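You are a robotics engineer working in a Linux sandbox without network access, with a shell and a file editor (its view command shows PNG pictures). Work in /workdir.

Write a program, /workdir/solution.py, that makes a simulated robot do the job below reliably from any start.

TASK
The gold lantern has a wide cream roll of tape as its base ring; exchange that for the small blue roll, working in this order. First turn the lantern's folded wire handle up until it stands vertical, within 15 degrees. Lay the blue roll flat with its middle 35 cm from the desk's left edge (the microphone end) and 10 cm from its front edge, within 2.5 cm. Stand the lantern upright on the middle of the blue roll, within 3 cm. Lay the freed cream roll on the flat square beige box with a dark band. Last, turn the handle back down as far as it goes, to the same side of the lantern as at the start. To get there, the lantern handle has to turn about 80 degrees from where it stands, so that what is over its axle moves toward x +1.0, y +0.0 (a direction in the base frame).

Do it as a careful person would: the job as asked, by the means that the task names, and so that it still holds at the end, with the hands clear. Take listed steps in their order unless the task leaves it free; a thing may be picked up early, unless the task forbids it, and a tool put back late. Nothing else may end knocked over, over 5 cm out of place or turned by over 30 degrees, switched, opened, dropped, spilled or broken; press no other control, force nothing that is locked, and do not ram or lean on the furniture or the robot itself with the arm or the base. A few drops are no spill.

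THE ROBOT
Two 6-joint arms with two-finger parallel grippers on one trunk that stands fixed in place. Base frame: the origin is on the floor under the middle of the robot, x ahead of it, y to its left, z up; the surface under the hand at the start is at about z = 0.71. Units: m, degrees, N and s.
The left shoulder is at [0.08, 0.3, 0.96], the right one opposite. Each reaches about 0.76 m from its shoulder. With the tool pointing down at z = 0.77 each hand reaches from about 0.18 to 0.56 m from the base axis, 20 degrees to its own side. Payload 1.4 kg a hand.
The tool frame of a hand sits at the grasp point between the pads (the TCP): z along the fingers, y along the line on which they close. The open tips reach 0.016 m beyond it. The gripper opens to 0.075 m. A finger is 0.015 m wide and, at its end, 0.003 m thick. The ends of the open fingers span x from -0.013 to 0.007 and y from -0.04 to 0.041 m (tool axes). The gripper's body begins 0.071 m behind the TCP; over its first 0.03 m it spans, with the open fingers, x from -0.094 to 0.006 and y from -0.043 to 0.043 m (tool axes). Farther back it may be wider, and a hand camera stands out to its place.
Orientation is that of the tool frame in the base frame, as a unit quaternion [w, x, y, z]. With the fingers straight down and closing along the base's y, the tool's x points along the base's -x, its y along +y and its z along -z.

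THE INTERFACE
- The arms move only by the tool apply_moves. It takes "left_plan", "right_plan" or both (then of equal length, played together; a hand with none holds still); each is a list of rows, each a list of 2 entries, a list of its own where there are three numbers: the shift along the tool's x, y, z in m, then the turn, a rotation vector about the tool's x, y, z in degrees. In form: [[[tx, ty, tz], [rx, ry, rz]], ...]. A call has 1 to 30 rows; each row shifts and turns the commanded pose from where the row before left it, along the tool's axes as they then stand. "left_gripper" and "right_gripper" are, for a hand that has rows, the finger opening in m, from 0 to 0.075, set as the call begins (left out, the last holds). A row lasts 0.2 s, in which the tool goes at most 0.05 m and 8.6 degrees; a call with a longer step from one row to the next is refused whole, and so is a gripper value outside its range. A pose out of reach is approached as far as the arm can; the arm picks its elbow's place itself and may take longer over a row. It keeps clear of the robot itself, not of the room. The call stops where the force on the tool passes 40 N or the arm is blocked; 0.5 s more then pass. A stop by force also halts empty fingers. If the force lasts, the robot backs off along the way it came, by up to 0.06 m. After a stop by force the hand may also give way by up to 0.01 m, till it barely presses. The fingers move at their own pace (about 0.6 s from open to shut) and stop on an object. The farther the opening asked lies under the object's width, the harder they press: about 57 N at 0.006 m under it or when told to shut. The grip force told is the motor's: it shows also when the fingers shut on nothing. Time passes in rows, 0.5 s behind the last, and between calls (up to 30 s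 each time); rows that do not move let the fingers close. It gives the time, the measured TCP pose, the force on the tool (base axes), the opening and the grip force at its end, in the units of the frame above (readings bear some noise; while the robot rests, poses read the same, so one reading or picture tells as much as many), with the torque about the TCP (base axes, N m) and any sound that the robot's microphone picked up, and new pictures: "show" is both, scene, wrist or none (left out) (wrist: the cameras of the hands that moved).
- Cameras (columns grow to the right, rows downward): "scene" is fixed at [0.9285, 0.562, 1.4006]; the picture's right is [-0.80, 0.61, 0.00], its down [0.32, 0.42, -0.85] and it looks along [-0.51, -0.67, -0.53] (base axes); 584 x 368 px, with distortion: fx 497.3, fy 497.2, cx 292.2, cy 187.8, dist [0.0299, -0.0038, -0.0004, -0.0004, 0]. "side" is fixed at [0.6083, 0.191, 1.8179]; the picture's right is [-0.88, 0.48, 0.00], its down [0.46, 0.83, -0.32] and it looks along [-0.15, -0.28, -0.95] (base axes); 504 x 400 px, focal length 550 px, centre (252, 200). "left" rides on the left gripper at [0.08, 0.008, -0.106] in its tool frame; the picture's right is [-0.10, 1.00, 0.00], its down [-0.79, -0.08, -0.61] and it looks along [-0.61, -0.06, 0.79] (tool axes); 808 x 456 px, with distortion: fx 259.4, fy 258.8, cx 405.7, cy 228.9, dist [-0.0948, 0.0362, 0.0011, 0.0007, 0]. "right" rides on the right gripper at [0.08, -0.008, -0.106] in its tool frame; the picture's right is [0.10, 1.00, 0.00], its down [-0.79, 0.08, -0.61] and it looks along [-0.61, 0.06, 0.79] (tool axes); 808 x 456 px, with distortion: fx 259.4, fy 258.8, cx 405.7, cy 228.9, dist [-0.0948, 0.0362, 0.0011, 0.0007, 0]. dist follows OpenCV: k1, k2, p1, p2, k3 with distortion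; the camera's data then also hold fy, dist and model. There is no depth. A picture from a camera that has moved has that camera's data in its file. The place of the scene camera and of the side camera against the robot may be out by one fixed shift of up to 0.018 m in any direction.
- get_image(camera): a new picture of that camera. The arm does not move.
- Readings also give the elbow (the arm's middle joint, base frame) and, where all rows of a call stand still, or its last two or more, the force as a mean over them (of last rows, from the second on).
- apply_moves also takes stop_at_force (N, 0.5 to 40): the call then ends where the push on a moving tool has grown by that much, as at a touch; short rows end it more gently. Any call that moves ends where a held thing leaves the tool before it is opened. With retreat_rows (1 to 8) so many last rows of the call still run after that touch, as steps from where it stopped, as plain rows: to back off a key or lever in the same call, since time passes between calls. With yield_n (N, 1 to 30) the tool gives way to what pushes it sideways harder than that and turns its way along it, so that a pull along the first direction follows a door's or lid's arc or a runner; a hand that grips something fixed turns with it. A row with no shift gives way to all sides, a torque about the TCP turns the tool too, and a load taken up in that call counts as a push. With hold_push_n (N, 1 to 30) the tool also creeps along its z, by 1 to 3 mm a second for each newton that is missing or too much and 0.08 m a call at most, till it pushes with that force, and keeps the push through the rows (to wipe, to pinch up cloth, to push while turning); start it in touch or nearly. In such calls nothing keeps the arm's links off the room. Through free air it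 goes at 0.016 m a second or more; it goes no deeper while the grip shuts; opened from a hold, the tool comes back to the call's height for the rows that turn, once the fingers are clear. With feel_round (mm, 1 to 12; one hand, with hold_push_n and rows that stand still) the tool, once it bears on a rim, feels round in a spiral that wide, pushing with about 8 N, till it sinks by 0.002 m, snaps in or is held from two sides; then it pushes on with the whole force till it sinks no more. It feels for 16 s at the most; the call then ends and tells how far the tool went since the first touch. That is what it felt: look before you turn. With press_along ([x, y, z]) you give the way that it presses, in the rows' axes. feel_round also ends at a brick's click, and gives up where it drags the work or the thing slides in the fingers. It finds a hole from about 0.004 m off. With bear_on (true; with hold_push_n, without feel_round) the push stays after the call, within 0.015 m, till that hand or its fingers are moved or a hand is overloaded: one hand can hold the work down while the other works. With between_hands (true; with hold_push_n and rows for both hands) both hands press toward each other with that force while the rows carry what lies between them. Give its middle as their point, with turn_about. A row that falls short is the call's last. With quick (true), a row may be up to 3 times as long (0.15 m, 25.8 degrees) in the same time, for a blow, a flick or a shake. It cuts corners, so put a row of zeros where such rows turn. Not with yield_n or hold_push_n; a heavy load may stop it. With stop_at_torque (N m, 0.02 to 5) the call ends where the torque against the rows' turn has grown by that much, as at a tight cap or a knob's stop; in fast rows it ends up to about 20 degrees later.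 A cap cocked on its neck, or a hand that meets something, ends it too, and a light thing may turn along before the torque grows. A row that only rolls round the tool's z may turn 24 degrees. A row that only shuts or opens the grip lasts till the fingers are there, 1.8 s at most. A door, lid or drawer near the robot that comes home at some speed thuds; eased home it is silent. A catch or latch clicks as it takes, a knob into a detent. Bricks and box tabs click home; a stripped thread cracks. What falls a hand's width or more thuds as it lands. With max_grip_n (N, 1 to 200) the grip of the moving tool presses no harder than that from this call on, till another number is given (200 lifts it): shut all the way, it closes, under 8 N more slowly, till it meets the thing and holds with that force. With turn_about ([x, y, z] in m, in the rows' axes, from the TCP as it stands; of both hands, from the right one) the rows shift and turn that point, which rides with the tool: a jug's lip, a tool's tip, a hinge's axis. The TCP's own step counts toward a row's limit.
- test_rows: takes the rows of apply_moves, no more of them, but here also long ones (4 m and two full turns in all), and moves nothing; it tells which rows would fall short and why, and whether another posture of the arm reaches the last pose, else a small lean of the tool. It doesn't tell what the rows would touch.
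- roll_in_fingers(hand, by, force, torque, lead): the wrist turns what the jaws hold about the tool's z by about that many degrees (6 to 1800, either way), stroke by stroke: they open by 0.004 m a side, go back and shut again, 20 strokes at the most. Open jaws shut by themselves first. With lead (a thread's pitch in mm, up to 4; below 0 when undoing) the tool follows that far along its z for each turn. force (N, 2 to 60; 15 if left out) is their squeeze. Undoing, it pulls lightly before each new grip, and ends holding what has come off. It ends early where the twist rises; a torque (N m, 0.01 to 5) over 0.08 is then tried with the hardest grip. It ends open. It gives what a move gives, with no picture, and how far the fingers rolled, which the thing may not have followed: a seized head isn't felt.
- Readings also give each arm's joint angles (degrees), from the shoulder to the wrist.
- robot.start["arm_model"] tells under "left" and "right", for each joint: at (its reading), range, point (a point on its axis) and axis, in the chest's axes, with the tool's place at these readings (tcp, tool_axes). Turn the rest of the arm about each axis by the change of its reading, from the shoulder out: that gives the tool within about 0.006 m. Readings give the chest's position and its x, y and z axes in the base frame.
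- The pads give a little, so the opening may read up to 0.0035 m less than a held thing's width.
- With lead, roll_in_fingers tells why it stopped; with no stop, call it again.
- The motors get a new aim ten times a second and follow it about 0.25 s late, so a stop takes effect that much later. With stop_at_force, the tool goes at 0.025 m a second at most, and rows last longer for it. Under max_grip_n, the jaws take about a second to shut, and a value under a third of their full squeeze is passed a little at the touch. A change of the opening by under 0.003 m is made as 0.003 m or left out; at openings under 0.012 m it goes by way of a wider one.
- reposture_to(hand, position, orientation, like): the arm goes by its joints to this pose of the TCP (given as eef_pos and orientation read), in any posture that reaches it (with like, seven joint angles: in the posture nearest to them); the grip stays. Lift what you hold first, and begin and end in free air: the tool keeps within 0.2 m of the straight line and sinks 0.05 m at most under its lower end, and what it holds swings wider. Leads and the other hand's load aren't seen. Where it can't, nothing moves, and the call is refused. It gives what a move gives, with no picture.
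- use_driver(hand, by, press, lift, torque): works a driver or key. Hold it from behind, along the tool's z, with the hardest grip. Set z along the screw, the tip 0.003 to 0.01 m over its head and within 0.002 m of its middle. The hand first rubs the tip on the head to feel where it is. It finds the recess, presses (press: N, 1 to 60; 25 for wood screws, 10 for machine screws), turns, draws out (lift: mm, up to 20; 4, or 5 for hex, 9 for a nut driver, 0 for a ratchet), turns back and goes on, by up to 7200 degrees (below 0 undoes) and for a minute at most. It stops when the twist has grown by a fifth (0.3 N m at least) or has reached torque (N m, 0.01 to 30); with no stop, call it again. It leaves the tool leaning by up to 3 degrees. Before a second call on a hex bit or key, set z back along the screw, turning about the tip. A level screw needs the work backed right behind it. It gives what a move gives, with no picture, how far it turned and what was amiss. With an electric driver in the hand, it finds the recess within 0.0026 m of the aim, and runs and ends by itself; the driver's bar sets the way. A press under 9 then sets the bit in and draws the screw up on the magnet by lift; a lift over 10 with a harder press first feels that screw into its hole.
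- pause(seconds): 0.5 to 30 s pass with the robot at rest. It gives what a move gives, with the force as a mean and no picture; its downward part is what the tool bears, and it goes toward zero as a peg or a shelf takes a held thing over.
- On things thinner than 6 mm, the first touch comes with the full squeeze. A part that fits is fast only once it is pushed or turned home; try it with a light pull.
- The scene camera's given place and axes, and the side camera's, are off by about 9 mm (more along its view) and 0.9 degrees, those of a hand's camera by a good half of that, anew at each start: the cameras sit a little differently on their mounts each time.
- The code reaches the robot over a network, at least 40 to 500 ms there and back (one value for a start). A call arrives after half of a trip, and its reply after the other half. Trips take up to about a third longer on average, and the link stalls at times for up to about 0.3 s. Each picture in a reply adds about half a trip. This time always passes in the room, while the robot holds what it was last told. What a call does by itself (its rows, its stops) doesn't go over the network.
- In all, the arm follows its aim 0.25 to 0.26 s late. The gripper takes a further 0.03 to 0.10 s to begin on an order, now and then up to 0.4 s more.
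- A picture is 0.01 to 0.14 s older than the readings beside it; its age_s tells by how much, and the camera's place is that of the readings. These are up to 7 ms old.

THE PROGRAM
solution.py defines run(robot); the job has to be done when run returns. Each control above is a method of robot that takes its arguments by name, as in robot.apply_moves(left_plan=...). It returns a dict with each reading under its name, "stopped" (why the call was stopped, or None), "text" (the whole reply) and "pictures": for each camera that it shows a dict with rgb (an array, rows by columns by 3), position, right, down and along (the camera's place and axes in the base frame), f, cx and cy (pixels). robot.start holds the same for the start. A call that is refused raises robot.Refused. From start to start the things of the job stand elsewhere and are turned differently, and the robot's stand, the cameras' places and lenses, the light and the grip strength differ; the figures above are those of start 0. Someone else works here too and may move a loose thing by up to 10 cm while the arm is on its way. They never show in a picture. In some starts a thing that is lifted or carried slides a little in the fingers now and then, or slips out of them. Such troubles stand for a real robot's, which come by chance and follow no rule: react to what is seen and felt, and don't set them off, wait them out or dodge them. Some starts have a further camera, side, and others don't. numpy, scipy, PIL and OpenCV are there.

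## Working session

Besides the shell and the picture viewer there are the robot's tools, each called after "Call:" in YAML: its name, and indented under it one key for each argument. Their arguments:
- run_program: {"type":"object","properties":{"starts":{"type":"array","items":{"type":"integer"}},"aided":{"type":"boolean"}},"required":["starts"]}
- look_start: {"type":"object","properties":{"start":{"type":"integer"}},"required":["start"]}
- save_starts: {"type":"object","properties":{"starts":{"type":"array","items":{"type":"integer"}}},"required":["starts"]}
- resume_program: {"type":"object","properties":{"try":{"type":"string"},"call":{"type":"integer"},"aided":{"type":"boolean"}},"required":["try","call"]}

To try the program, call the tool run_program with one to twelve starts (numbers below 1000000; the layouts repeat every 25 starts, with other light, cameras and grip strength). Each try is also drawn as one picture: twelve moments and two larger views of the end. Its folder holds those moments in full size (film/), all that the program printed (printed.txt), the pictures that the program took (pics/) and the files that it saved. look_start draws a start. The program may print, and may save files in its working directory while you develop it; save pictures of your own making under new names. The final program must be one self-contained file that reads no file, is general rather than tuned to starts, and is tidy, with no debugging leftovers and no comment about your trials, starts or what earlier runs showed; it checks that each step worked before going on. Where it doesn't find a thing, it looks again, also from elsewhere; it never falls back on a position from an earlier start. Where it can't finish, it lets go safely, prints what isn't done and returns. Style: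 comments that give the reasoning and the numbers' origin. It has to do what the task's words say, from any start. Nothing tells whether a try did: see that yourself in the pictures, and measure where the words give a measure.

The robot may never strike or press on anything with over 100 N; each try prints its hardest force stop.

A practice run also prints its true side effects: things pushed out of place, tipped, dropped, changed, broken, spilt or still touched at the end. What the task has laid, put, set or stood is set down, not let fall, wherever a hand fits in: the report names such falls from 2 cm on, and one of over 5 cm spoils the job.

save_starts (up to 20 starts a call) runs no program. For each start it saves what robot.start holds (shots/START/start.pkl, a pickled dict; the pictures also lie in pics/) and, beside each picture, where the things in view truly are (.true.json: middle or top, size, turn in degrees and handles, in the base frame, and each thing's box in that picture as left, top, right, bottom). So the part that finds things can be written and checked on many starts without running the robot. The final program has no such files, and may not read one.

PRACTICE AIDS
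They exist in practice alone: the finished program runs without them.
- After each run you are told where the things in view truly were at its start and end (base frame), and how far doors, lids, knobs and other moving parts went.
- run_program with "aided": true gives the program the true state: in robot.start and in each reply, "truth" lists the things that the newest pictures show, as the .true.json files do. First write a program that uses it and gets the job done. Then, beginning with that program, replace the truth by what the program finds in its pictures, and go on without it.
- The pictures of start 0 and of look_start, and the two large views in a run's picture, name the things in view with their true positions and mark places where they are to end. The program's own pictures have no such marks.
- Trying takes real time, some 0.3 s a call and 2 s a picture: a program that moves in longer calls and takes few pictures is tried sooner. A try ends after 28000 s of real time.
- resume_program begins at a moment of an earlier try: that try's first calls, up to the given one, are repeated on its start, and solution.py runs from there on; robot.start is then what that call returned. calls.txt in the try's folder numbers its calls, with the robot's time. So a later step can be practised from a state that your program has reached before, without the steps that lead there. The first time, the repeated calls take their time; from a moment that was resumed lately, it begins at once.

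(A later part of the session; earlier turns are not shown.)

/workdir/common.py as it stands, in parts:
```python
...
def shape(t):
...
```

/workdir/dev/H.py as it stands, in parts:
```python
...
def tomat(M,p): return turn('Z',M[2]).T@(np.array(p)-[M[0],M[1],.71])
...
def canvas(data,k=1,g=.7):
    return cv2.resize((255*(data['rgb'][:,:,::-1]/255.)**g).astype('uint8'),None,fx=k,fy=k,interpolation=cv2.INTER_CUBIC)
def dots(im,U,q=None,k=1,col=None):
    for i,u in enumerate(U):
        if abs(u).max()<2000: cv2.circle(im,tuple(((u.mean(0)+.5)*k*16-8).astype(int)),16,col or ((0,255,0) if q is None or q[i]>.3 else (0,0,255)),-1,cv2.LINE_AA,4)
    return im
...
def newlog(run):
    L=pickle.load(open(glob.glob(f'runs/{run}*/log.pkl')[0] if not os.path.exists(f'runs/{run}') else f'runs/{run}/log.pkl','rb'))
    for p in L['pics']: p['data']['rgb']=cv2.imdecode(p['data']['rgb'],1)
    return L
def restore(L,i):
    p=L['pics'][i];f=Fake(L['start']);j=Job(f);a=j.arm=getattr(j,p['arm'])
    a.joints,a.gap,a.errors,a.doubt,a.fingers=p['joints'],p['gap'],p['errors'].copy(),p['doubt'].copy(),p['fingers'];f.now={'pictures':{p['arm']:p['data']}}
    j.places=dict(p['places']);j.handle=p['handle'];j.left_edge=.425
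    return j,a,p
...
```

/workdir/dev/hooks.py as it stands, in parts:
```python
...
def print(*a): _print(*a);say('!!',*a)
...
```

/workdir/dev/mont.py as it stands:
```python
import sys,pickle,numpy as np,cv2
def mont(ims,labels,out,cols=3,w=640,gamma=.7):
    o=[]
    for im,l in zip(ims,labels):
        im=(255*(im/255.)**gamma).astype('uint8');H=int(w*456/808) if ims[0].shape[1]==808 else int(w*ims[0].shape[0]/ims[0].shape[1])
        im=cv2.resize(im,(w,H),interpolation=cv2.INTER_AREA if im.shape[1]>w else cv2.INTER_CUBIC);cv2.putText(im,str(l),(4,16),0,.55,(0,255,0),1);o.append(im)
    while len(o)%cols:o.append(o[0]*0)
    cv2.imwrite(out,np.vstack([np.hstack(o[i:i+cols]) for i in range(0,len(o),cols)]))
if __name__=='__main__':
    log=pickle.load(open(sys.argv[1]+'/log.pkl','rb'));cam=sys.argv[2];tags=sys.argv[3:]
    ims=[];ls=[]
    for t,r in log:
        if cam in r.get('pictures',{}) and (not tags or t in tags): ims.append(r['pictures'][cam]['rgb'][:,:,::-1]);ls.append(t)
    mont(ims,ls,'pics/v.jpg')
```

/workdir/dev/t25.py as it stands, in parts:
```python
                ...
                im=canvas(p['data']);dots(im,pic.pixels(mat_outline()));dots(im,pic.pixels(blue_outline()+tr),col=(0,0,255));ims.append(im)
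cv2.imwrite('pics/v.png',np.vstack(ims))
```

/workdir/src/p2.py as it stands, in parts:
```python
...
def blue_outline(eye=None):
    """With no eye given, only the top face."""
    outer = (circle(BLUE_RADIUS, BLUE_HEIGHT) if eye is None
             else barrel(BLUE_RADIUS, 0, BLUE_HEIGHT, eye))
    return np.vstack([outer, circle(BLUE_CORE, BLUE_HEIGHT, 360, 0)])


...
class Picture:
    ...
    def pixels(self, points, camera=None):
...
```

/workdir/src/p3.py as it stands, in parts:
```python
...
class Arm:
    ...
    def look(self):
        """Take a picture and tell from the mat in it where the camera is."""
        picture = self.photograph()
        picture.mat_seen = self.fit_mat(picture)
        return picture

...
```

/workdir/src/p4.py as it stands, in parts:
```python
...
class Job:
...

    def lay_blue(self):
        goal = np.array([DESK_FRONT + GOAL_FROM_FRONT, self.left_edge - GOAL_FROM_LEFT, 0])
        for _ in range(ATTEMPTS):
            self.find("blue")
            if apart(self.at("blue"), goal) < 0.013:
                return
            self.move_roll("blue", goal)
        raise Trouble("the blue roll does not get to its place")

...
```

Call:
run_program:
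  starts: [9,11,12,14,16,18,19,20]
  aided: true

```text
start 9: the program ran to its end; ended at 227 s after 127 calls; force stops 0; side effects: none; picture: runs/014_start9/film.png
truly, at the start (base frame, m): lantern handle middle [0.408, -0.12, 0.787], turned to 80.0 degrees (shut -80.0, open 80.0); insulating tape middle [0.492, -0.384, 0.722], turned -123.0 degrees; desk left side top [0.52, 0.12, 0.71], turned -90.0 degrees; table lantern middle [0.5, -0.12, 0.805], turned -90.0 degrees; masking tape middle [0.5, -0.12, 0.725], turned -90.0 degrees; sealed box of bass strings middle [0.61, -0.339, 0.72], turned -90.0 degrees; microphone mute button middle [0.521, 0.241, 0.893], slid to -0.0 (shut 0.0, open 0.002); microphone middle [0.514, 0.224, 0.86], turned to -0.0 degrees (shut -10.0, open 45.0); microphone arm middle [0.535, 0.346, 0.813], turned to 0.0 degrees (shut -50.0, open 15.0); lantern dial middle [0.5, -0.12, 0.876], turned to 120.0 degrees (shut 0.0, open 180.0); microphone forearm middle [0.606, 0.34, 0.884], turned to -0.0 degrees (shut -40.0, open 60.0); felt desk mat middle [0.563, -0.342, 0.711], turned -90.0 degrees; headset middle [0.6, 0.485, 0.801], turned -90.0 degrees; palm pad middle [0.479, -0.59, 0.72]; thumb ball middle [0.597, -0.569, 0.74], turned to -0.0 degrees (shut 0.0, open 360.0); steel tumbler middle [0.711, 0.106, 0.796], turned -90.0 degrees
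truly, at the end (base frame, m): lantern handle middle [0.412, 0.055, 0.778], turned to 80.0 degrees (shut -80.0, open 80.0); insulating tape middle [0.493, 0.085, 0.719], turned -72.0 degrees; desk left side top [0.52, 0.12, 0.71], turned -90.0 degrees; table lantern middle [0.498, 0.087, 0.796], turned -70.0 degrees; masking tape middle [0.611, -0.338, 0.739], turned -93.0 degrees; sealed box of bass strings middle [0.61, -0.339, 0.72], turned -90.0 degrees; microphone arm middle [0.535, 0.346, 0.813], turned to 0.0 degrees (shut -50.0, open 15.0); microphone middle [0.514, 0.224, 0.86], turned to -0.0 degrees (shut -10.0, open 45.0); microphone forearm middle [0.606, 0.34, 0.884], turned to -0.0 degrees (shut -40.0, open 60.0); lantern dial middle [0.498, 0.087, 0.867], turned to 120.0 degrees (shut 0.0, open 180.0); felt desk mat middle [0.563, -0.342, 0.711], turned -90.0 degrees; headset middle [0.6, 0.485, 0.801], turned -90.0 degrees
truly, parts that move: lantern handle turns from -80 (shut) to 80 (open) degrees: 80 at the start, -3.2 to 80 on the way, 80 at the end; microphone mute button slides from 0 (shut) to 2 (open) mm: -0 at the start, -0 to -0 on the way, -0 at the end; microphone turns from -10 (shut) to 45 (open) degrees: -0 at the start, -0 to -0 on the way, -0 at the end; microphone arm turns from -50 (shut) to 15 (open) degrees: 0 at the start, 0 to 0 on the way, 0 at the end; lantern dial turns from 0 (shut) to 180 (open) degrees: 120 at the start, 120 to 120 on the way, 120 at the end; microphone forearm turns from -40 (shut) to 60 (open) degrees: -0 at the start, -0 to -0 on the way, -0 at the end; thumb ball turns from 0 (shut) to 360 (open) degrees: -0 at the start, -0 to -0 on the way, -0 at the end; small monitor turns from 0 (shut) to 20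 (open) degrees: -0 at the start, -0 to -0 on the way, -0 at the end

start 11: the program ran to its end; ended at 242 s after 137 calls; force stops 0; side effects: none; picture: runs/014_start11/film.png
truly, at the start (base frame, m): lantern handle middle [0.308, -0.12, 0.787], turned to 80.0 degrees (shut -80.0, open 80.0); insulating tape middle [0.37, -0.308, 0.722], turned 111.0 degrees; desk left side top [0.42, 0.12, 0.71], turned -90.0 degrees; table lantern middle [0.4, -0.12, 0.805], turned -90.0 degrees; masking tape middle [0.4, -0.12, 0.725], turned -90.0 degrees; sealed box of bass strings middle [0.488, -0.311, 0.72], turned -10.0 degrees; microphone mute button middle [0.421, 0.241, 0.893], slid to -0.0 (shut 0.0, open 0.002); microphone middle [0.414, 0.224, 0.86], turned to -0.0 degrees (shut -10.0, open 45.0); microphone arm middle [0.435, 0.346, 0.813], turned to 0.0 degrees (shut -50.0, open 15.0); lantern dial middle [0.4, -0.12, 0.876], turned to 120.0 degrees (shut 0.0, open 180.0); felt desk mat middle [0.463, -0.342, 0.711], turned -90.0 degrees; microphone forearm middle [0.506, 0.34, 0.884], turned to -0.0 degrees (shut -40.0, open 60.0); small monitor middle [0.678, -0.318, 0.846], turned to -0.0 degrees (shut 0.0, open 20.0); headset middle [0.5, 0.485, 0.801], turned -90.0 degrees; thumb ball middle [0.497, -0.569, 0.74], turned to -0.0 degrees (shut 0.0, open 360.0); small monitor stand middle [0.7, -0.318, 0.756], turned -90.0 degrees
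truly, at the end (base frame, m): lantern handle middle [0.308, 0.06, 0.778], turned to 80.0 degrees (shut -80.0, open 80.0); insulating tape middle [0.394, 0.083, 0.719], turned 160.0 degrees; desk left side top [0.42, 0.12, 0.71], turned -90.0 degrees; table lantern middle [0.397, 0.084, 0.796], turned -75.0 degrees; masking tape middle [0.491, -0.312, 0.739], turned -92.0 degrees; sealed box of bass strings middle [0.489, -0.311, 0.72], turned -10.0 degrees; microphone mute button middle [0.421, 0.241, 0.893], slid to -0.0 (shut 0.0, open 0.002); microphone forearm middle [0.506, 0.34, 0.884], turned to -0.0 degrees (shut -40.0, open 60.0); microphone arm middle [0.435, 0.346, 0.813], turned to 0.0 degrees (shut -50.0, open 15.0); microphone middle [0.414, 0.224, 0.86], turned to -0.0 degrees (shut -10.0, open 45.0); headset middle [0.5, 0.485, 0.801], turned -90.0 degrees; lantern dial middle [0.397, 0.084, 0.867], turned to 120.0 degrees (shut 0.0, open 180.0); felt desk mat middle [0.463, -0.342, 0.711], turned -90.0 degrees; small monitor middle [0.678, -0.318, 0.846], turned to -0.0 degrees (shut 0.0, open 20.0); brown phone middle [0.657, -0.059, 0.828], turned 1.0 degrees
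truly, parts that move: lantern handle turns from -80 (shut) to 80 (open) degrees: 80 at the start, -3.5 to 80 on the way, 80 at the end; microphone mute button slides from 0 (shut) to 2 (open) mm: -0 at the start, -0 to -0 on the way, -0 at the end; microphone turns from -10 (shut) to 45 (open) degrees: -0 at the start, -0 to -0 on the way, -0 at the end; microphone arm turns from -50 (shut) to 15 (open) degrees: 0 at the start, 0 to 0 on the way, 0 at the end; lantern dial turns from 0 (shut) to 180 (open) degrees: 120 at the start, 120 to 120 on the way, 120 at the end; microphone forearm turns from -40 (shut) to 60 (open) degrees: -0 at the start, -0 to -0 on the way, -0 at the end; small monitor turns from 0 (shut) to 20 (open) degrees: -0 at the start, -0 to -0 on the way, -0 at the end; thumb ball turns from 0 (shut) to 360 (open) degrees: -0 at the start, -0 to -0 on the way, -0 at the end

start 12: the program ran to its end; ended at 223 s after 134 calls; force stops 0; side effects: none; picture: runs/014_start12/film.png
truly, at the start (base frame, m): lantern handle middle [0.358, -0.12, 0.787], turned to 80.0 degrees (shut -80.0, open 80.0); insulating tape middle [0.382, -0.392, 0.722], turned -46.0 degrees; desk left side top [0.47, 0.12, 0.71], turned -90.0 degrees; table lantern middle [0.45, -0.12, 0.805], turned -90.0 degrees; masking tape middle [0.45, -0.12, 0.725], turned -90.0 degrees; sealed box of bass strings middle [0.596, -0.378, 0.72], turned 72.0 degrees; microphone mute button middle [0.471, 0.241, 0.893], slid to -0.0 (shut 0.0, open 0.002); microphone middle [0.464, 0.224, 0.86], turned to -0.0 degrees (shut -10.0, open 45.0); microphone arm middle [0.485, 0.346, 0.813], turned to 0.0 degrees (shut -50.0, open 15.0); microphone forearm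 middle [0.556, 0.34, 0.884], turned to -0.0 degrees (shut -40.0, open 60.0); lantern dial middle [0.45, -0.12, 0.876], turned to 120.0 degrees (shut 0.0, open 180.0); felt desk mat middle [0.513, -0.342, 0.711], turned -90.0 degrees; headset middle [0.55, 0.485, 0.801], turned -90.0 degrees; small monitor middle [0.728, -0.318, 0.846], turned to -0.0 degrees (shut 0.0, open 20.0); palm pad middle [0.429, -0.59, 0.72]; thumb ball middle [0.547, -0.569, 0.74], turned to -0.0 degrees (shut 0.0, open 360.0)
truly, at the end (base frame, m): lantern handle middle [0.358, 0.049, 0.778], turned to 80.0 degrees (shut -80.0, open 80.0); insulating tape middle [0.44, 0.08, 0.719], turned 4.0 degrees; desk left side top [0.47, 0.12, 0.71], turned -90.0 degrees; table lantern middle [0.443, 0.082, 0.796], turned -69.0 degrees; masking tape middle [0.599, -0.378, 0.739], turned -91.0 degrees; sealed box of bass strings middle [0.596, -0.378, 0.72], turned 72.0 degrees; microphone mute button middle [0.471, 0.241, 0.893], slid to -0.0 (shut 0.0, open 0.002); microphone arm middle [0.485, 0.346, 0.813], turned to 0.0 degrees (shut -50.0, open 15.0); microphone forearm middle [0.556, 0.34, 0.884], turned to -0.0 degrees (shut -40.0, open 60.0); microphone middle [0.464, 0.224, 0.86], turned to -0.0 degrees (shut -10.0, open 45.0); lantern dial middle [0.443, 0.082, 0.867], turned to 120.0 degrees (shut 0.0, open 180.0); headset middle [0.55, 0.485, 0.801], turned -90.0 degrees; felt desk mat middle [0.513, -0.342, 0.711], turned -90.0 degrees; small monitor middle [0.728, -0.318, 0.846], turned to -0.0 degrees (shut 0.0, open 20.0)
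truly, parts that move: lantern handle turns from -80 (shut) to 80 (open) degrees: 80 at the start, 0.3 to 80 on the way, 80 at the end; microphone mute button slides from 0 (shut) to 2 (open) mm: -0 at the start, -0 to -0 on the way, -0 at the end; microphone turns from -10 (shut) to 45 (open) degrees: -0 at the start, -0 to -0 on the way, -0 at the end; microphone arm turns from -50 (shut) to 15 (open) degrees: 0 at the start, 0 to 0 on the way, 0 at the end; microphone forearm turns from -40 (shut) to 60 (open) degrees: -0 at the start, -0 to -0 on the way, -0 at the end; lantern dial turns from 0 (shut) to 180 (open) degrees: 120 at the start, 120 to 120 on the way, 120 at the end; small monitor turns from 0 (shut) to 20 (open) degrees: -0 at the start, -0 to -0 on the way, -0 at the end; thumb ball turns from 0 (shut) to 360 (open) degrees: -0 at the start, -0 to -0 on the way, -0 at the end

start 14: the program ran to its end; ended at 230 s after 137 calls; force stops 0; side effects: string box was pushed out of place; picture: runs/014_start14/film.png
truly, at the start (base frame, m): lantern handle middle [0.358, -0.12, 0.787], turned to 80.0 degrees (shut -80.0, open 80.0); insulating tape middle [0.397, -0.337, 0.722], turned 46.0 degrees; desk left side top [0.47, 0.12, 0.71], turned -90.0 degrees; table lantern middle [0.45, -0.12, 0.805], turned -90.0 degrees; masking tape middle [0.45, -0.12, 0.725], turned -90.0 degrees; sealed box of bass strings middle [0.554, -0.371, 0.72], turned -6.0 degrees; microphone mute button middle [0.471, 0.241, 0.893], slid to -0.0 (shut 0.0, open 0.002); microphone middle [0.464, 0.224, 0.86], turned to -0.0 degrees (shut -10.0, open 45.0); microphone arm middle [0.485, 0.346, 0.813], turned to 0.0 degrees (shut -50.0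, open 15.0); microphone forearm middle [0.556, 0.34, 0.884], turned to -0.0 degrees (shut -40.0, open 60.0); lantern dial middle [0.45, -0.12, 0.876], turned to 120.0 degrees (shut 0.0, open 180.0); felt desk mat middle [0.513, -0.342, 0.711], turned -90.0 degrees; headset middle [0.55, 0.485, 0.801], turned -90.0 degrees; small monitor middle [0.728, -0.318, 0.846], turned to -0.0 degrees (shut 0.0, open 20.0); palm pad middle [0.429, -0.59, 0.72]; thumb ball middle [0.547, -0.569, 0.74], turned to -0.0 degrees (shut 0.0, open 360.0)
truly, at the end (base frame, m): lantern handle middle [0.361, 0.054, 0.778], turned to 80.0 degrees (shut -80.0, open 80.0); insulating tape middle [0.44, 0.084, 0.719], turned 95.0 degrees; desk left side top [0.47, 0.12, 0.71], turned -90.0 degrees; table lantern middle [0.448, 0.083, 0.796], turned -72.0 degrees; masking tape middle [0.559, -0.37, 0.725], turned -86.0 degrees; sealed box of bass strings middle [0.594, -0.475, 0.72], turned 16.0 degrees; microphone mute button middle [0.471, 0.241, 0.893], slid to -0.0 (shut 0.0, open 0.002); microphone arm middle [0.485, 0.346, 0.813], turned to 0.0 degrees (shut -50.0, open 15.0); microphone forearm middle [0.556, 0.34, 0.884], turned to -0.0 degrees (shut -40.0, open 60.0); microphone middle [0.464, 0.224, 0.86], turned to -0.0 degrees (shut -10.0, open 45.0); lantern dial middle [0.448, 0.083, 0.867], turned to 120.0 degrees (shut 0.0, open 180.0); felt desk mat middle [0.513, -0.342, 0.711], turned -90.0 degrees; headset middle [0.55, 0.485, 0.801], turned -90.0 degrees
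truly, parts that move: lantern handle turns from -80 (shut) to 80 (open) degrees: 80 at the start, 1 to 80 on the way, 80 at the end; microphone mute button slides from 0 (shut) to 2 (open) mm: -0 at the start, -0 to -0 on the way, -0 at the end; microphone turns from -10 (shut) to 45 (open) degrees: -0 at the start, -0 to -0 on the way, -0 at the end; microphone arm turns from -50 (shut) to 15 (open) degrees: 0 at the start, 0 to 0 on the way, 0 at the end; microphone forearm turns from -40 (shut) to 60 (open) degrees: -0 at the start, -0 to -0 on the way, -0 at the end; lantern dial turns from 0 (shut) to 180 (open) degrees: 120 at the start, 120 to 120 on the way, 120 at the end; small monitor turns from 0 (shut) to 20 (open) degrees: -0 at the start, -0 to -0 on the way, -0 at the end; thumb ball turns from 0 (shut) to 360 (open) degrees: -0 at the start, -0 to -0 on the way, -0 at the end

start 16: the program ran to its end; ended at 229 s after 136 calls; force stops 0; side effects: none; picture: runs/014_start16/film.png
truly, at the start (base frame, m): lantern handle middle [0.358, -0.17, 0.787], turned to 80.0 degrees (shut -80.0, open 80.0); insulating tape middle [0.417, -0.452, 0.722], turned 78.0 degrees; desk left side top [0.47, 0.07, 0.71], turned -90.0 degrees; table lantern middle [0.45, -0.17, 0.805], turned -90.0 degrees; masking tape middle [0.45, -0.17, 0.725], turned -90.0 degrees; sealed box of bass strings middle [0.548, -0.374, 0.72], turned -115.0 degrees; microphone arm middle [0.485, 0.296, 0.813], turned to 0.0 degrees (shut -50.0, open 15.0); microphone mute button middle [0.471, 0.191, 0.893], slid to -0.0 (shut 0.0, open 0.002); lantern dial middle [0.45, -0.17, 0.876], turned to 120.0 degrees (shut 0.0, open 180.0); microphone middle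 [0.464, 0.174, 0.86], turned to -0.0 degrees (shut -10.0, open 45.0); microphone forearm middle [0.556, 0.29, 0.884], turned to -0.0 degrees (shut -40.0, open 60.0); felt desk mat middle [0.513, -0.392, 0.711], turned -90.0 degrees; headset middle [0.55, 0.435, 0.801], turned -90.0 degrees; small monitor middle [0.728, -0.368, 0.846], turned to -0.0 degrees (shut 0.0, open 20.0); brown phone middle [0.707, -0.109, 0.828], turned 1.0 degrees; steel tumbler middle [0.661, 0.056, 0.796], turned -90.0 degrees
truly, at the end (base frame, m): lantern handle middle [0.357, 0.004, 0.778], turned to 80.0 degrees (shut -80.0, open 80.0); insulating tape middle [0.442, 0.036, 0.719], turned 128.0 degrees; desk left side top [0.47, 0.07, 0.71], turned -90.0 degrees; table lantern middle [0.443, 0.035, 0.796], turned -70.0 degrees; masking tape middle [0.553, -0.372, 0.739], turned -91.0 degrees; sealed box of bass strings middle [0.548, -0.374, 0.72], turned -115.0 degrees; lantern dial middle [0.443, 0.035, 0.867], turned to 120.0 degrees (shut 0.0, open 180.0); microphone arm middle [0.485, 0.296, 0.813], turned to 0.0 degrees (shut -50.0, open 15.0); microphone mute button middle [0.471, 0.191, 0.893], slid to -0.0 (shut 0.0, open 0.002); microphone forearm middle [0.556, 0.29, 0.884], turned to -0.0 degrees (shut -40.0, open 60.0); microphone middle [0.464, 0.174, 0.86], turned to -0.0 degrees (shut -10.0, open 45.0); headset middle [0.55, 0.435, 0.801], turned -90.0 degrees; felt desk mat middle [0.513, -0.392, 0.711], turned -90.0 degrees; brown phone middle [0.707, -0.109, 0.828], turned 1.0 degrees
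truly, parts that move: lantern handle turns from -80 (shut) to 80 (open) degrees: 80 at the start, 0.3 to 80 on the way, 80 at the end; microphone arm turns from -50 (shut) to 15 (open) degrees: 0 at the start, 0 to 0 on the way, 0 at the end; microphone mute button slides from 0 (shut) to 2 (open) mm: -0 at the start, -0 to -0 on the way, -0 at the end; lantern dial turns from 0 (shut) to 180 (open) degrees: 120 at the start, 120 to 120 on the way, 120 at the end; microphone turns from -10 (shut) to 45 (open) degrees: -0 at the start, -0 to -0 on the way, -0 at the end; microphone forearm turns from -40 (shut) to 60 (open) degrees: -0 at the start, -0 to -0 on the way, -0 at the end; small monitor turns from 0 (shut) to 20 (open) degrees: -0 at the start, -0 to -0 on the way, -0 at the end; thumb ball turns from 0 (shut) to 360 (open) degrees: -0 at the start, -0 to -0 on the way, -0 at the end

start 18: the program ran to its end; ended at 251 s after 144 calls; force stops 0; side effects: none; picture: runs/014_start18/film.png
truly, at the start (base frame, m): lantern handle middle [0.358, -0.12, 0.787], turned to 80.0 degrees (shut -80.0, open 80.0); insulating tape middle [0.39, -0.389, 0.722], turned 133.0 degrees; desk left side top [0.47, 0.12, 0.71], turned -90.0 degrees; table lantern middle [0.45, -0.12, 0.805], turned -90.0 degrees; masking tape middle [0.45, -0.12, 0.725], turned -90.0 degrees; sealed box of bass strings middle [0.595, -0.398, 0.72], turned 174.0 degrees; microphone middle [0.464, 0.224, 0.86], turned to -0.0 degrees (shut -10.0, open 45.0); microphone arm middle [0.485, 0.346, 0.813], turned to 0.0 degrees (shut -50.0, open 15.0); microphone forearm middle [0.556, 0.34, 0.884], turned to -0.0 degrees (shut -40.0, open 60.0); lantern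 dial middle [0.45, -0.12, 0.876], turned to 120.0 degrees (shut 0.0, open 180.0); felt desk mat middle [0.513, -0.342, 0.711], turned -90.0 degrees; headset middle [0.55, 0.485, 0.801], turned -90.0 degrees; small monitor middle [0.728, -0.318, 0.846], turned to -0.0 degrees (shut 0.0, open 20.0); palm pad middle [0.429, -0.59, 0.72]; thumb ball middle [0.547, -0.569, 0.74], turned to -0.0 degrees (shut 0.0, open 360.0); steel tumbler middle [0.661, 0.106, 0.796], turned -90.0 degrees
truly, at the end (base frame, m): lantern handle middle [0.357, 0.049, 0.778], turned to 80.0 degrees (shut -80.0, open 80.0); insulating tape middle [0.441, 0.083, 0.719], turned -177.0 degrees; desk left side top [0.47, 0.12, 0.71], turned -90.0 degrees; table lantern middle [0.443, 0.082, 0.796], turned -69.0 degrees; masking tape middle [0.598, -0.396, 0.739], turned -90.0 degrees; sealed box of bass strings middle [0.595, -0.398, 0.72], turned 174.0 degrees; microphone mute button middle [0.471, 0.241, 0.893], slid to -0.0 (shut 0.0, open 0.002); microphone arm middle [0.485, 0.346, 0.813], turned to 0.0 degrees (shut -50.0, open 15.0); microphone forearm middle [0.556, 0.34, 0.884], turned to -0.0 degrees (shut -40.0, open 60.0); microphone middle [0.464, 0.224, 0.86], turned to -0.0 degrees (shut -10.0, open 45.0); lantern dial middle [0.443, 0.082, 0.867], turned to 120.0 degrees (shut 0.0, open 180.0); headset middle [0.55, 0.485, 0.801], turned -90.0 degrees; felt desk mat middle [0.513, -0.342, 0.711], turned -90.0 degrees; small monitor middle [0.728, -0.318, 0.846], turned to -0.0 degrees (shut 0.0, open 20.0)
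truly, parts that move: lantern handle turns from -80 (shut) to 80 (open) degrees: 80 at the start, -0.2 to 80 on the way, 80 at the end; microphone turns from -10 (shut) to 45 (open) degrees: -0 at the start, -0 to -0 on the way, -0 at the end; microphone arm turns from -50 (shut) to 15 (open) degrees: 0 at the start, 0 to 0 on the way, 0 at the end; microphone forearm turns from -40 (shut) to 60 (open) degrees: -0 at the start, -0 to -0 on the way, -0 at the end; lantern dial turns from 0 (shut) to 180 (open) degrees: 120 at the start, 120 to 120 on the way, 120 at the end; small monitor turns from 0 (shut) to 20 (open) degrees: -0 at the start, -0 to -0 on the way, -0 at the end; thumb ball turns from 0 (shut) to 360 (open) degrees: -0 at the start, -0 to -0 on the way, -0 at the end; trackball left button slides from 0 (shut) to 1 (open) mm: -0 at the start, -0 to -0 on the way, -0 at the end

start 19: the program ran to its end; ended at 271 s after 153 calls; force stops 0; side effects: none; picture: runs/014_start19/film.png
truly, at the start (base frame, m): lantern handle middle [0.358, -0.12, 0.787], turned to 80.0 degrees (shut -80.0, open 80.0); insulating tape middle [0.419, -0.398, 0.722], turned 99.0 degrees; desk left side top [0.47, 0.12, 0.71], turned -90.0 degrees; table lantern middle [0.45, -0.12, 0.805], turned -90.0 degrees; masking tape middle [0.45, -0.12, 0.725], turned -90.0 degrees; sealed box of bass strings middle [0.585, -0.302, 0.72], turned 33.0 degrees; microphone mute button middle [0.471, 0.241, 0.893], slid to -0.0 (shut 0.0, open 0.002); microphone middle [0.464, 0.224, 0.86], turned to -0.0 degrees (shut -10.0, open 45.0); microphone arm middle [0.485, 0.346, 0.813], turned to 0.0 degrees (shut -50.0, open 15.0); microphone forearm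 middle [0.556, 0.34, 0.884], turned to -0.0 degrees (shut -40.0, open 60.0); lantern dial middle [0.45, -0.12, 0.876], turned to 120.0 degrees (shut 0.0, open 180.0); felt desk mat middle [0.513, -0.342, 0.711], turned -90.0 degrees; headset middle [0.55, 0.485, 0.801], turned -90.0 degrees; small monitor middle [0.728, -0.318, 0.846], turned to -0.0 degrees (shut 0.0, open 20.0); palm pad middle [0.429, -0.59, 0.72]; thumb ball middle [0.547, -0.569, 0.74], turned to -0.0 degrees (shut 0.0, open 360.0)
truly, at the end (base frame, m): lantern handle middle [0.36, 0.05, 0.778], turned to 80.0 degrees (shut -80.0, open 80.0); insulating tape middle [0.442, 0.081, 0.719], turned 153.0 degrees; desk left side top [0.47, 0.12, 0.71], turned -90.0 degrees; table lantern middle [0.446, 0.081, 0.796], turned -70.0 degrees; masking tape middle [0.585, -0.3, 0.739], turned -91.0 degrees; sealed box of bass strings middle [0.585, -0.302, 0.72], turned 33.0 degrees; microphone mute button middle [0.471, 0.241, 0.893], slid to -0.0 (shut 0.0, open 0.002); microphone arm middle [0.485, 0.346, 0.813], turned to 0.0 degrees (shut -50.0, open 15.0); microphone forearm middle [0.556, 0.34, 0.884], turned to -0.0 degrees (shut -40.0, open 60.0); microphone middle [0.464, 0.224, 0.86], turned to -0.0 degrees (shut -10.0, open 45.0); lantern dial middle [0.446, 0.081, 0.867], turned to 120.0 degrees (shut 0.0, open 180.0); headset middle [0.55, 0.485, 0.801], turned -90.0 degrees; felt desk mat middle [0.513, -0.342, 0.711], turned -90.0 degrees; small monitor middle [0.728, -0.318, 0.846], turned to -0.0 degrees (shut 0.0, open 20.0)
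truly, parts that move: lantern handle turns from -80 (shut) to 80 (open) degrees: 80 at the start, 0.7 to 80 on the way, 80 at the end; microphone mute button slides from 0 (shut) to 2 (open) mm: -0 at the start, -0 to -0 on the way, -0 at the end; microphone turns from -10 (shut) to 45 (open) degrees: -0 at the start, -0 to -0 on the way, -0 at the end; microphone arm turns from -50 (shut) to 15 (open) degrees: 0 at the start, 0 to 0 on the way, 0 at the end; microphone forearm turns from -40 (shut) to 60 (open) degrees: -0 at the start, -0 to -0 on the way, -0 at the end; lantern dial turns from 0 (shut) to 180 (open) degrees: 120 at the start, 120 to 120 on the way, 120 at the end; small monitor turns from 0 (shut) to 20 (open) degrees: -0 at the start, -0 to -0 on the way, -0 at the end; thumb ball turns from 0 (shut) to 360 (open) degrees: -0 at the start, -0 to -0 on the way, -0 at the end

start 20: the program ran to its end; ended at 263 s after 131 calls; force stops 0; side effects: none; picture: runs/014_start20/film.png
truly, at the start (base frame, m): lantern handle middle [0.358, -0.17, 0.787], turned to 80.0 degrees (shut -80.0, open 80.0); insulating tape middle [0.474, -0.422, 0.722], turned -146.0 degrees; desk left side top [0.47, 0.07, 0.71], turned -90.0 degrees; table lantern middle [0.45, -0.17, 0.805], turned -90.0 degrees; masking tape middle [0.45, -0.17, 0.725], turned -90.0 degrees; sealed box of bass strings middle [0.602, -0.383, 0.72], turned 82.0 degrees; microphone arm middle [0.485, 0.296, 0.813], turned to 0.0 degrees (shut -50.0, open 15.0); microphone mute button middle [0.471, 0.191, 0.893], slid to -0.0 (shut 0.0, open 0.002); lantern dial middle [0.45, -0.17, 0.876], turned to 120.0 degrees (shut 0.0, open 180.0); microphone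 middle [0.464, 0.174, 0.86], turned to -0.0 degrees (shut -10.0, open 45.0); microphone forearm middle [0.556, 0.29, 0.884], turned to -0.0 degrees (shut -40.0, open 60.0); felt desk mat middle [0.513, -0.392, 0.711], turned -90.0 degrees; headset middle [0.55, 0.435, 0.801], turned -90.0 degrees; small monitor middle [0.728, -0.368, 0.846], turned to -0.0 degrees (shut 0.0, open 20.0); brown phone middle [0.707, -0.109, 0.828], turned 1.0 degrees; steel tumbler middle [0.661, 0.056, 0.796], turned -90.0 degrees
truly, at the end (base frame, m): lantern handle middle [0.361, 0.004, 0.778], turned to 80.0 degrees (shut -80.0, open 80.0); insulating tape middle [0.444, 0.033, 0.719], turned -96.0 degrees; desk left side top [0.47, 0.07, 0.71], turned -90.0 degrees; table lantern middle [0.448, 0.035, 0.796], turned -71.0 degrees; masking tape middle [0.605, -0.383, 0.739], turned -93.0 degrees; sealed box of bass strings middle [0.602, -0.383, 0.72], turned 82.0 degrees; lantern dial middle [0.448, 0.035, 0.867], turned to 120.0 degrees (shut 0.0, open 180.0); microphone mute button middle [0.471, 0.191, 0.893], slid to -0.0 (shut 0.0, open 0.002); microphone arm middle [0.485, 0.296, 0.813], turned to 0.0 degrees (shut -50.0, open 15.0); microphone forearm middle [0.556, 0.29, 0.884], turned to -0.0 degrees (shut -40.0, open 60.0); microphone middle [0.464, 0.174, 0.86], turned to -0.0 degrees (shut -10.0, open 45.0); headset middle [0.55, 0.435, 0.801], turned -90.0 degrees; felt desk mat middle [0.513, -0.392, 0.711], turned -90.0 degrees; brown phone middle [0.707, -0.109, 0.828], turned 1.0 degrees
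truly, parts that move: lantern handle turns from -80 (shut) to 80 (open) degrees: 80 at the start, -0.8 to 80 on the way, 80 at the end; microphone arm turns from -50 (shut) to 15 (open) degrees: 0 at the start, 0 to 0 on the way, 0 at the end; microphone mute button slides from 0 (shut) to 2 (open) mm: -0 at the start, -0 to -0 on the way, -0 at the end; lantern dial turns from 0 (shut) to 180 (open) degrees: 120 at the start, 120 to 120 on the way, 120 at the end; microphone turns from -10 (shut) to 45 (open) degrees: -0 at the start, -0 to -0 on the way, -0 at the end; microphone forearm turns from -40 (shut) to 60 (open) degrees: -0 at the start, -0 to -0 on the way, -0 at the end; small monitor turns from 0 (shut) to 20 (open) degrees: -0 at the start, -0 to -0 on the way, -0 at the end; thumb ball turns from 0 (shut) to 360 (open) degrees: -0 at the start, -0 to -0 on the way, -0 at the end
```

```bash
cd /workdir && for s in 9 11 12 14 16 18 19 20; do echo "== $s"; grep -E "!!|END|FAIL|False" runs/014_start$s/log.txt | cut -c1-160; done; sed -n '/>find box/,/>find lantern/p' runs/014_start14/log.txt | cut -c1-150
```

```text
== 9
END bl[101 77 0] cr[219 -346 17] bo[218 -347 3] la[106 79 19] yaw20 h80.0 left_edge [0.423 0.816 2.   ] calls 127 pics 28 cpu 27
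== 11
  spot lantern False 0.82 sup 0.61 
  spot blue False 0.83 sup 0.12 
  spot blue False 0.87 sup 0.19 
END bl[102 75 0] cr[199 -320 17] bo[197 -319 3] la[105 76 19] yaw15 h80.0 left_edge [0.421 0.825 2.   ] calls 137 pics 30 cpu 30
== 12
  spot blue False 0.69 sup 0.17 
  !! moved table lantern [-4 -2 2] call 127
  !! moved table lantern [4 3 -2] call 128
END bl[98 72 0] cr[257 -386 17] bo[254 -386 3] la[101 74 19] yaw21 h80.0 left_edge [0.419 0.796 2.   ] calls 134 pics 29 cpu 28
== 14
  !! moved sealed box of bass strings [35 -92 0] call 103
  !! moved sealed box of bass strings [3 -6 0] call 104
END bl[98 76 0] cr[217 -378 3] bo[252 -483 3] la[106 75 19] yaw18 h80.0 left_edge [0.423 0.818 2.   ] calls 137 pics 28 cpu 26
== 16
  !! moved table lantern [-3 -2 2] call 128
  !! moved table lantern [4 3 -2] call 130
END bl[100 78 0] cr[211 -330 17] bo[206 -332 3] la[101 77 19] yaw20 h80.0 left_edge [0.427 0.866 2.   ] calls 136 pics 28 cpu 29
== 18
  !! moved insulating tape [10 -28 1] call 31
  !! moved insulating tape [3 -10 -1] call 32
  spot blue False 0.14 sup 0.31 
  !! moved insulating tape [4 -12 0] call 33
  !! moved table lantern [-4 -2 1] call 137
  !! moved table lantern [4 3 -2] call 138
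END bl[99 75 0] cr[256 -404 17] bo[253 -406 3] la[101 74 19] yaw21 h80.0 left_edge [0.423 0.842 2.   ] calls 144 pics 30 cpu 29
== 19
  !! 101 stopped in row 13 (right hand): the held thing left the tool; the commanded pose is now the measured one []
  !! moved table lantern [-3 -3 1] call 146
  !! moved table lantern [4 4 -2] call 147
END bl[100 73 0] cr[243 -308 17] bo[243 -310 3] la[104 73 19] yaw20 h80.0 left_edge [0.421 0.797 2.   ] calls 153 pics 31 cpu 29
== 20
  !! moved table lantern [4 3 -2] call 125
END bl[102 75 0] cr[263 -341 17] bo[260 -341 3] la[106 77 19] yaw19 h80.0 left_edge [0.421 0.797 2.   ] calls 131 pics 28 cpu 28
>find box #86 t148.1
  route to [138 -380 165] room [111 100 100] dev [0] cpu 0.0
  pic18 r mat 71 jump[-2 0 2][-0.2 -0.6  0.5] tcp[138 -381 161] q[ -9.  32.  88.  44.   1. -10.]
  spot box True 0.75 sup 0.83 [212 -380 3] err[0 -1 0]
>find cream #88 t152.8
  route to [39 -126 165] room [102 102 111] dev [0] cpu 0.0
  pic19 r mat 67 jump[1 1 0][ 0.9 -0.1  0.2] tcp[41 -123 169] q[ 31.  21. 102.  42.  10.  29.]
  spot cream True 0.89 sup 0.41 [108 -127 3] err[0 1 0]
>move_roll cream 0.02 #90 t157.7
  fingers 11 0.75 [6 -4 -4] [0.1 0.2 0.2]
  route to [104 -80 92] room [120 50 50] dev [0] cpu 0.0
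  pic20 r mat 62 jump[1 -2 2][-0.2 -0.3 -0.3] tcp[103 -81 93] q[ 36.  32. 109.   9.  21.  29.]
  spot cream True 0.82 sup 0.43 [107 -127 3] err[-1 1 0]
  move [103 -80 57] miss [6 2 3 2 1] 
  pic21 r mat 50 jump[1 1 0][-0.1  0.1 -0.2] tcp[103 -80 56] q[ 36.  37. 110.   2.  22.  29.]
  spot cream True 0.75 sup 0.54 [108 -127 3] err[0 1 0]
  move [104 -80 34] miss [4 1] 
  move [104 -80 22] miss [3 1] 
  grip 0 gap 0.0189 bl[99 76 0] cr[108 -127 4] bo[212 -379 3] la[108 75 19] yaw19 h3.7
  move [105 -80 48] miss [6 1] 
  route to [208 -333 48] room [41 41 56] dev [0] cpu 0.0
  !! moved sealed box of bass strings [35 -92 0] call 103
  !! moved sealed box of bass strings [3 -6 0] call 104
  pic22 r mat 38 jump[-1 1 -2][-0.6 -0.   0.2] tcp[205 -330 49] q[ -2.  43. 103.  -1.   1.  -3.]
  move [208 -333 48] miss [4 2] 
  down [0] [23 43 48 47 50 42 38 36 36] then [36] bl[99 76 0] cr[217 -378 5]t1 bo[252 -483 3] la[108 75 19] yaw19 h3.7
  grip 0.048 gap 0.0485 bl[99 76 0] cr[217 -378 3] bo[252 -483 3] la[108 75 19] yaw19 h3.7
= [ 0.03 35.    0.    0.    0.    0.  ] bl[99 76 0] cr[217 -378 3] bo[252 -483 3] la[108 75 19] yaw19 h3.7
>find cream 0.017 #113 t188.9
  route to [140 -382 179] room [36 36 91] dev [0] cpu 0.0
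  pic23 r mat 76 jump[-1 0 2][0.2 0.  0. ] tcp[141 -382 178] q[ -9.  32.  84.  48.   1. -10.]
  spot cream True 0.78 sup 0.21 [207 -383 17] err[-10 -5 14]
>find lantern #115 t190.8
```

View /workdir/runs/014_start14/film.png

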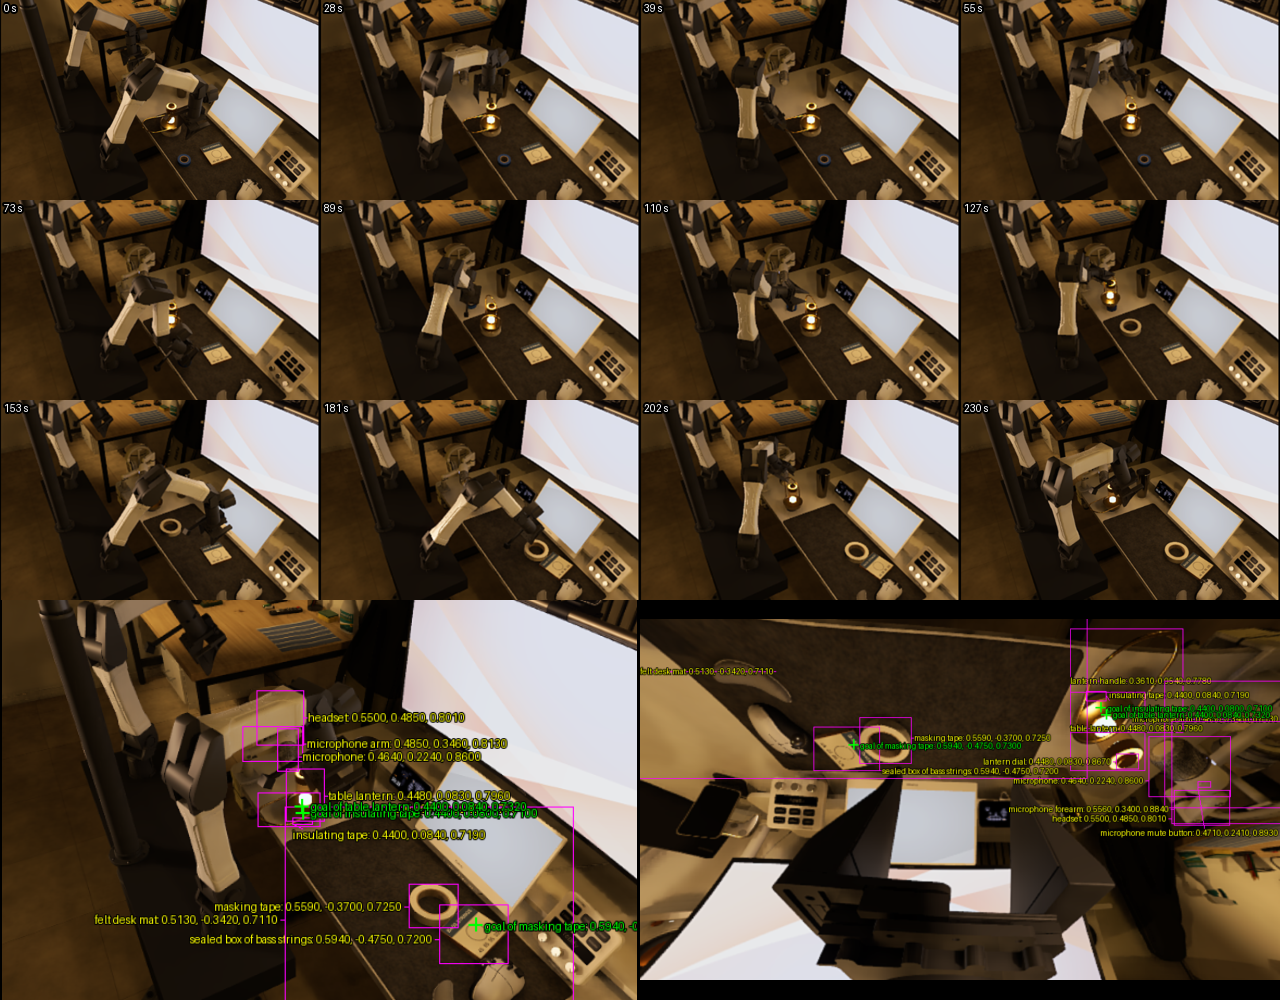

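```bash
cd /workdir && grep -B4 -A22 "left the tool" runs/014_start19/log.txt | cut -c1-150; cat > dev/t26.py <<'EOF'
from H import *
L=newlog('014_start14');p=L['pics'][22];print({k:v for k,v in p['T']['masking tape'].items()}, tomat(L['M'],p['T']['masking tape']['centre']))
ims=[canvas(p['data'])]
L=newlog('014_start12');ims.append(canvas([p for p in L['pics'] if .015<p['gap']<.025][0]['data']))
L=newlog('014_start11');row=[]
for i,p in enumerate(L['pics']):
    if 'lay_blue' in p['stack'] and 'find' in p['stack'] and i>9:
        j,a,p=restore(L,i);pic=a.look();tr=tomat(L['M'],p['T']['insulating tape']['centre'])-[0,0,.0095]
        u=pic.pixels(tr[None]+[0,0,.01])[0].astype(int);k=3
        im=canvas(p['data'],k);dots(im,pic.pixels(blue_outline(pic.camera[:3,3]-tr)+tr),k=k)
        b=cv2.resize(np.clip(np.nan_to_num(pic.blue)*90+150,0,255).astype('uint8'),None,fx=k,fy=k)[...,None].repeat(3,2)
        c=lambda m:cv2.getRectSubPix(m,(200,228),(float(u[0]*k),float(u[1]*k)))
        row.append(np.vstack([c(im),c(b)]))
row=np.hstack(row)[:,:808];row=np.pad(row,((0,0),(0,808-row.shape[1]),(0,0)))
cv2.imwrite('pics/v.png',cv2.resize(np.vstack(ims+[row]),None,fx=.9,fy=.9))
EOF
python3 dev/t26.py
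```

```text
  move [103 -80 22] miss [5 2] 
  grip 0 gap 0.0185 bl[100 73 0] cr[111 -124 4] bo[243 -310 3] la[105 73 19] yaw19 h2.3
  move [107 -78 51] miss [7 1] 
  route to [239 -264 48] room [43 43 49] dev [0] cpu 0.0
  !! 101 stopped in row 13 (right hand): the held thing left the tool; the commanded pose is now the measured one []
  grip 0.048 gap 0.0485 bl[100 73 0] cr[159 -190 3] bo[243 -310 3] la[105 73 19] yaw19 h2.3
= [ 0.03 35.    0.    0.    0.    0.  ] bl[100 73 0] cr[159 -190 3] bo[243 -310 3] la[105 73 19] yaw19 h2.3
>find cream 0.003 #103 t190.0
  route to [98 -216 189] room [42 42 116] dev [0] cpu 0.0
  pic22 r mat 74 jump[-1 0 -1][ 0.  -0.2 -0.1] tcp[97 -217 190] q[13. 24. 94. 48.  4. 19.]
  spot cream True 0.88 sup 0.43 [158 -190 3] err[-1 0 0]
>move_roll cream 0.02 #105 t191.8
  fingers 12 0.72 [7 -4 -10] [-0.1  0.   0.2]
  route to [154 -143 92] room [117 50 50] dev [0] cpu 0.0
  pic23 r mat 59 jump[0 -1 1][0.1 0.  0.2] tcp[154 -145 92] q[ 23.  34. 107.   6.  13.  25.]
  spot cream True 0.83 sup 0.51 [158 -189 3] err[-1 1 0]
  move [154 -142 57] miss [1 1 2 2 2] 
  pic24 r mat 49 jump[0 1 -1][-0.1  0.   0. ] tcp[153 -142 57] q[ 24.  39. 108.  -0.  14.  25.]
  spot cream True 0.75 sup 0.54 [158 -189 3] err[-1 1 0]
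  move [154 -142 34] miss [3 1] 
  move [154 -142 22] miss [2] 
  grip 0 gap 0.0189 bl[100 73 0] cr[155 -189 4] bo[243 -310 3] la[105 73 19] yaw19 h2.3
  move [152 -143 48] miss [10 2] 
  route to [239 -264 48] room [54 43 43] dev [0] cpu 0.0
  pic25 r mat 34 jump[1 0 0][-0.1  0.1 -0. ] tcp[237 -264 47] q[ 5. 49. 92.  3.  3. 10.]
  move [239 -264 48] miss [2 2] 
  down [1] [41 46 47 47 46 42 37 36 36] then [36] bl[100 73 0] cr[243 -308 18]t1 bo[243 -310 3] la[105 73 19] yaw19 h2.3
{'name': 'masking tape', 'centre': [0.555, -0.365, 0.737], 'size': [0.112, 0.112, 0.025], 'yaw': -86.0, 'tilt': 1, 'foot_top_z': [0.723, 0.751]} [ 0.213 -0.373  0.027]
```

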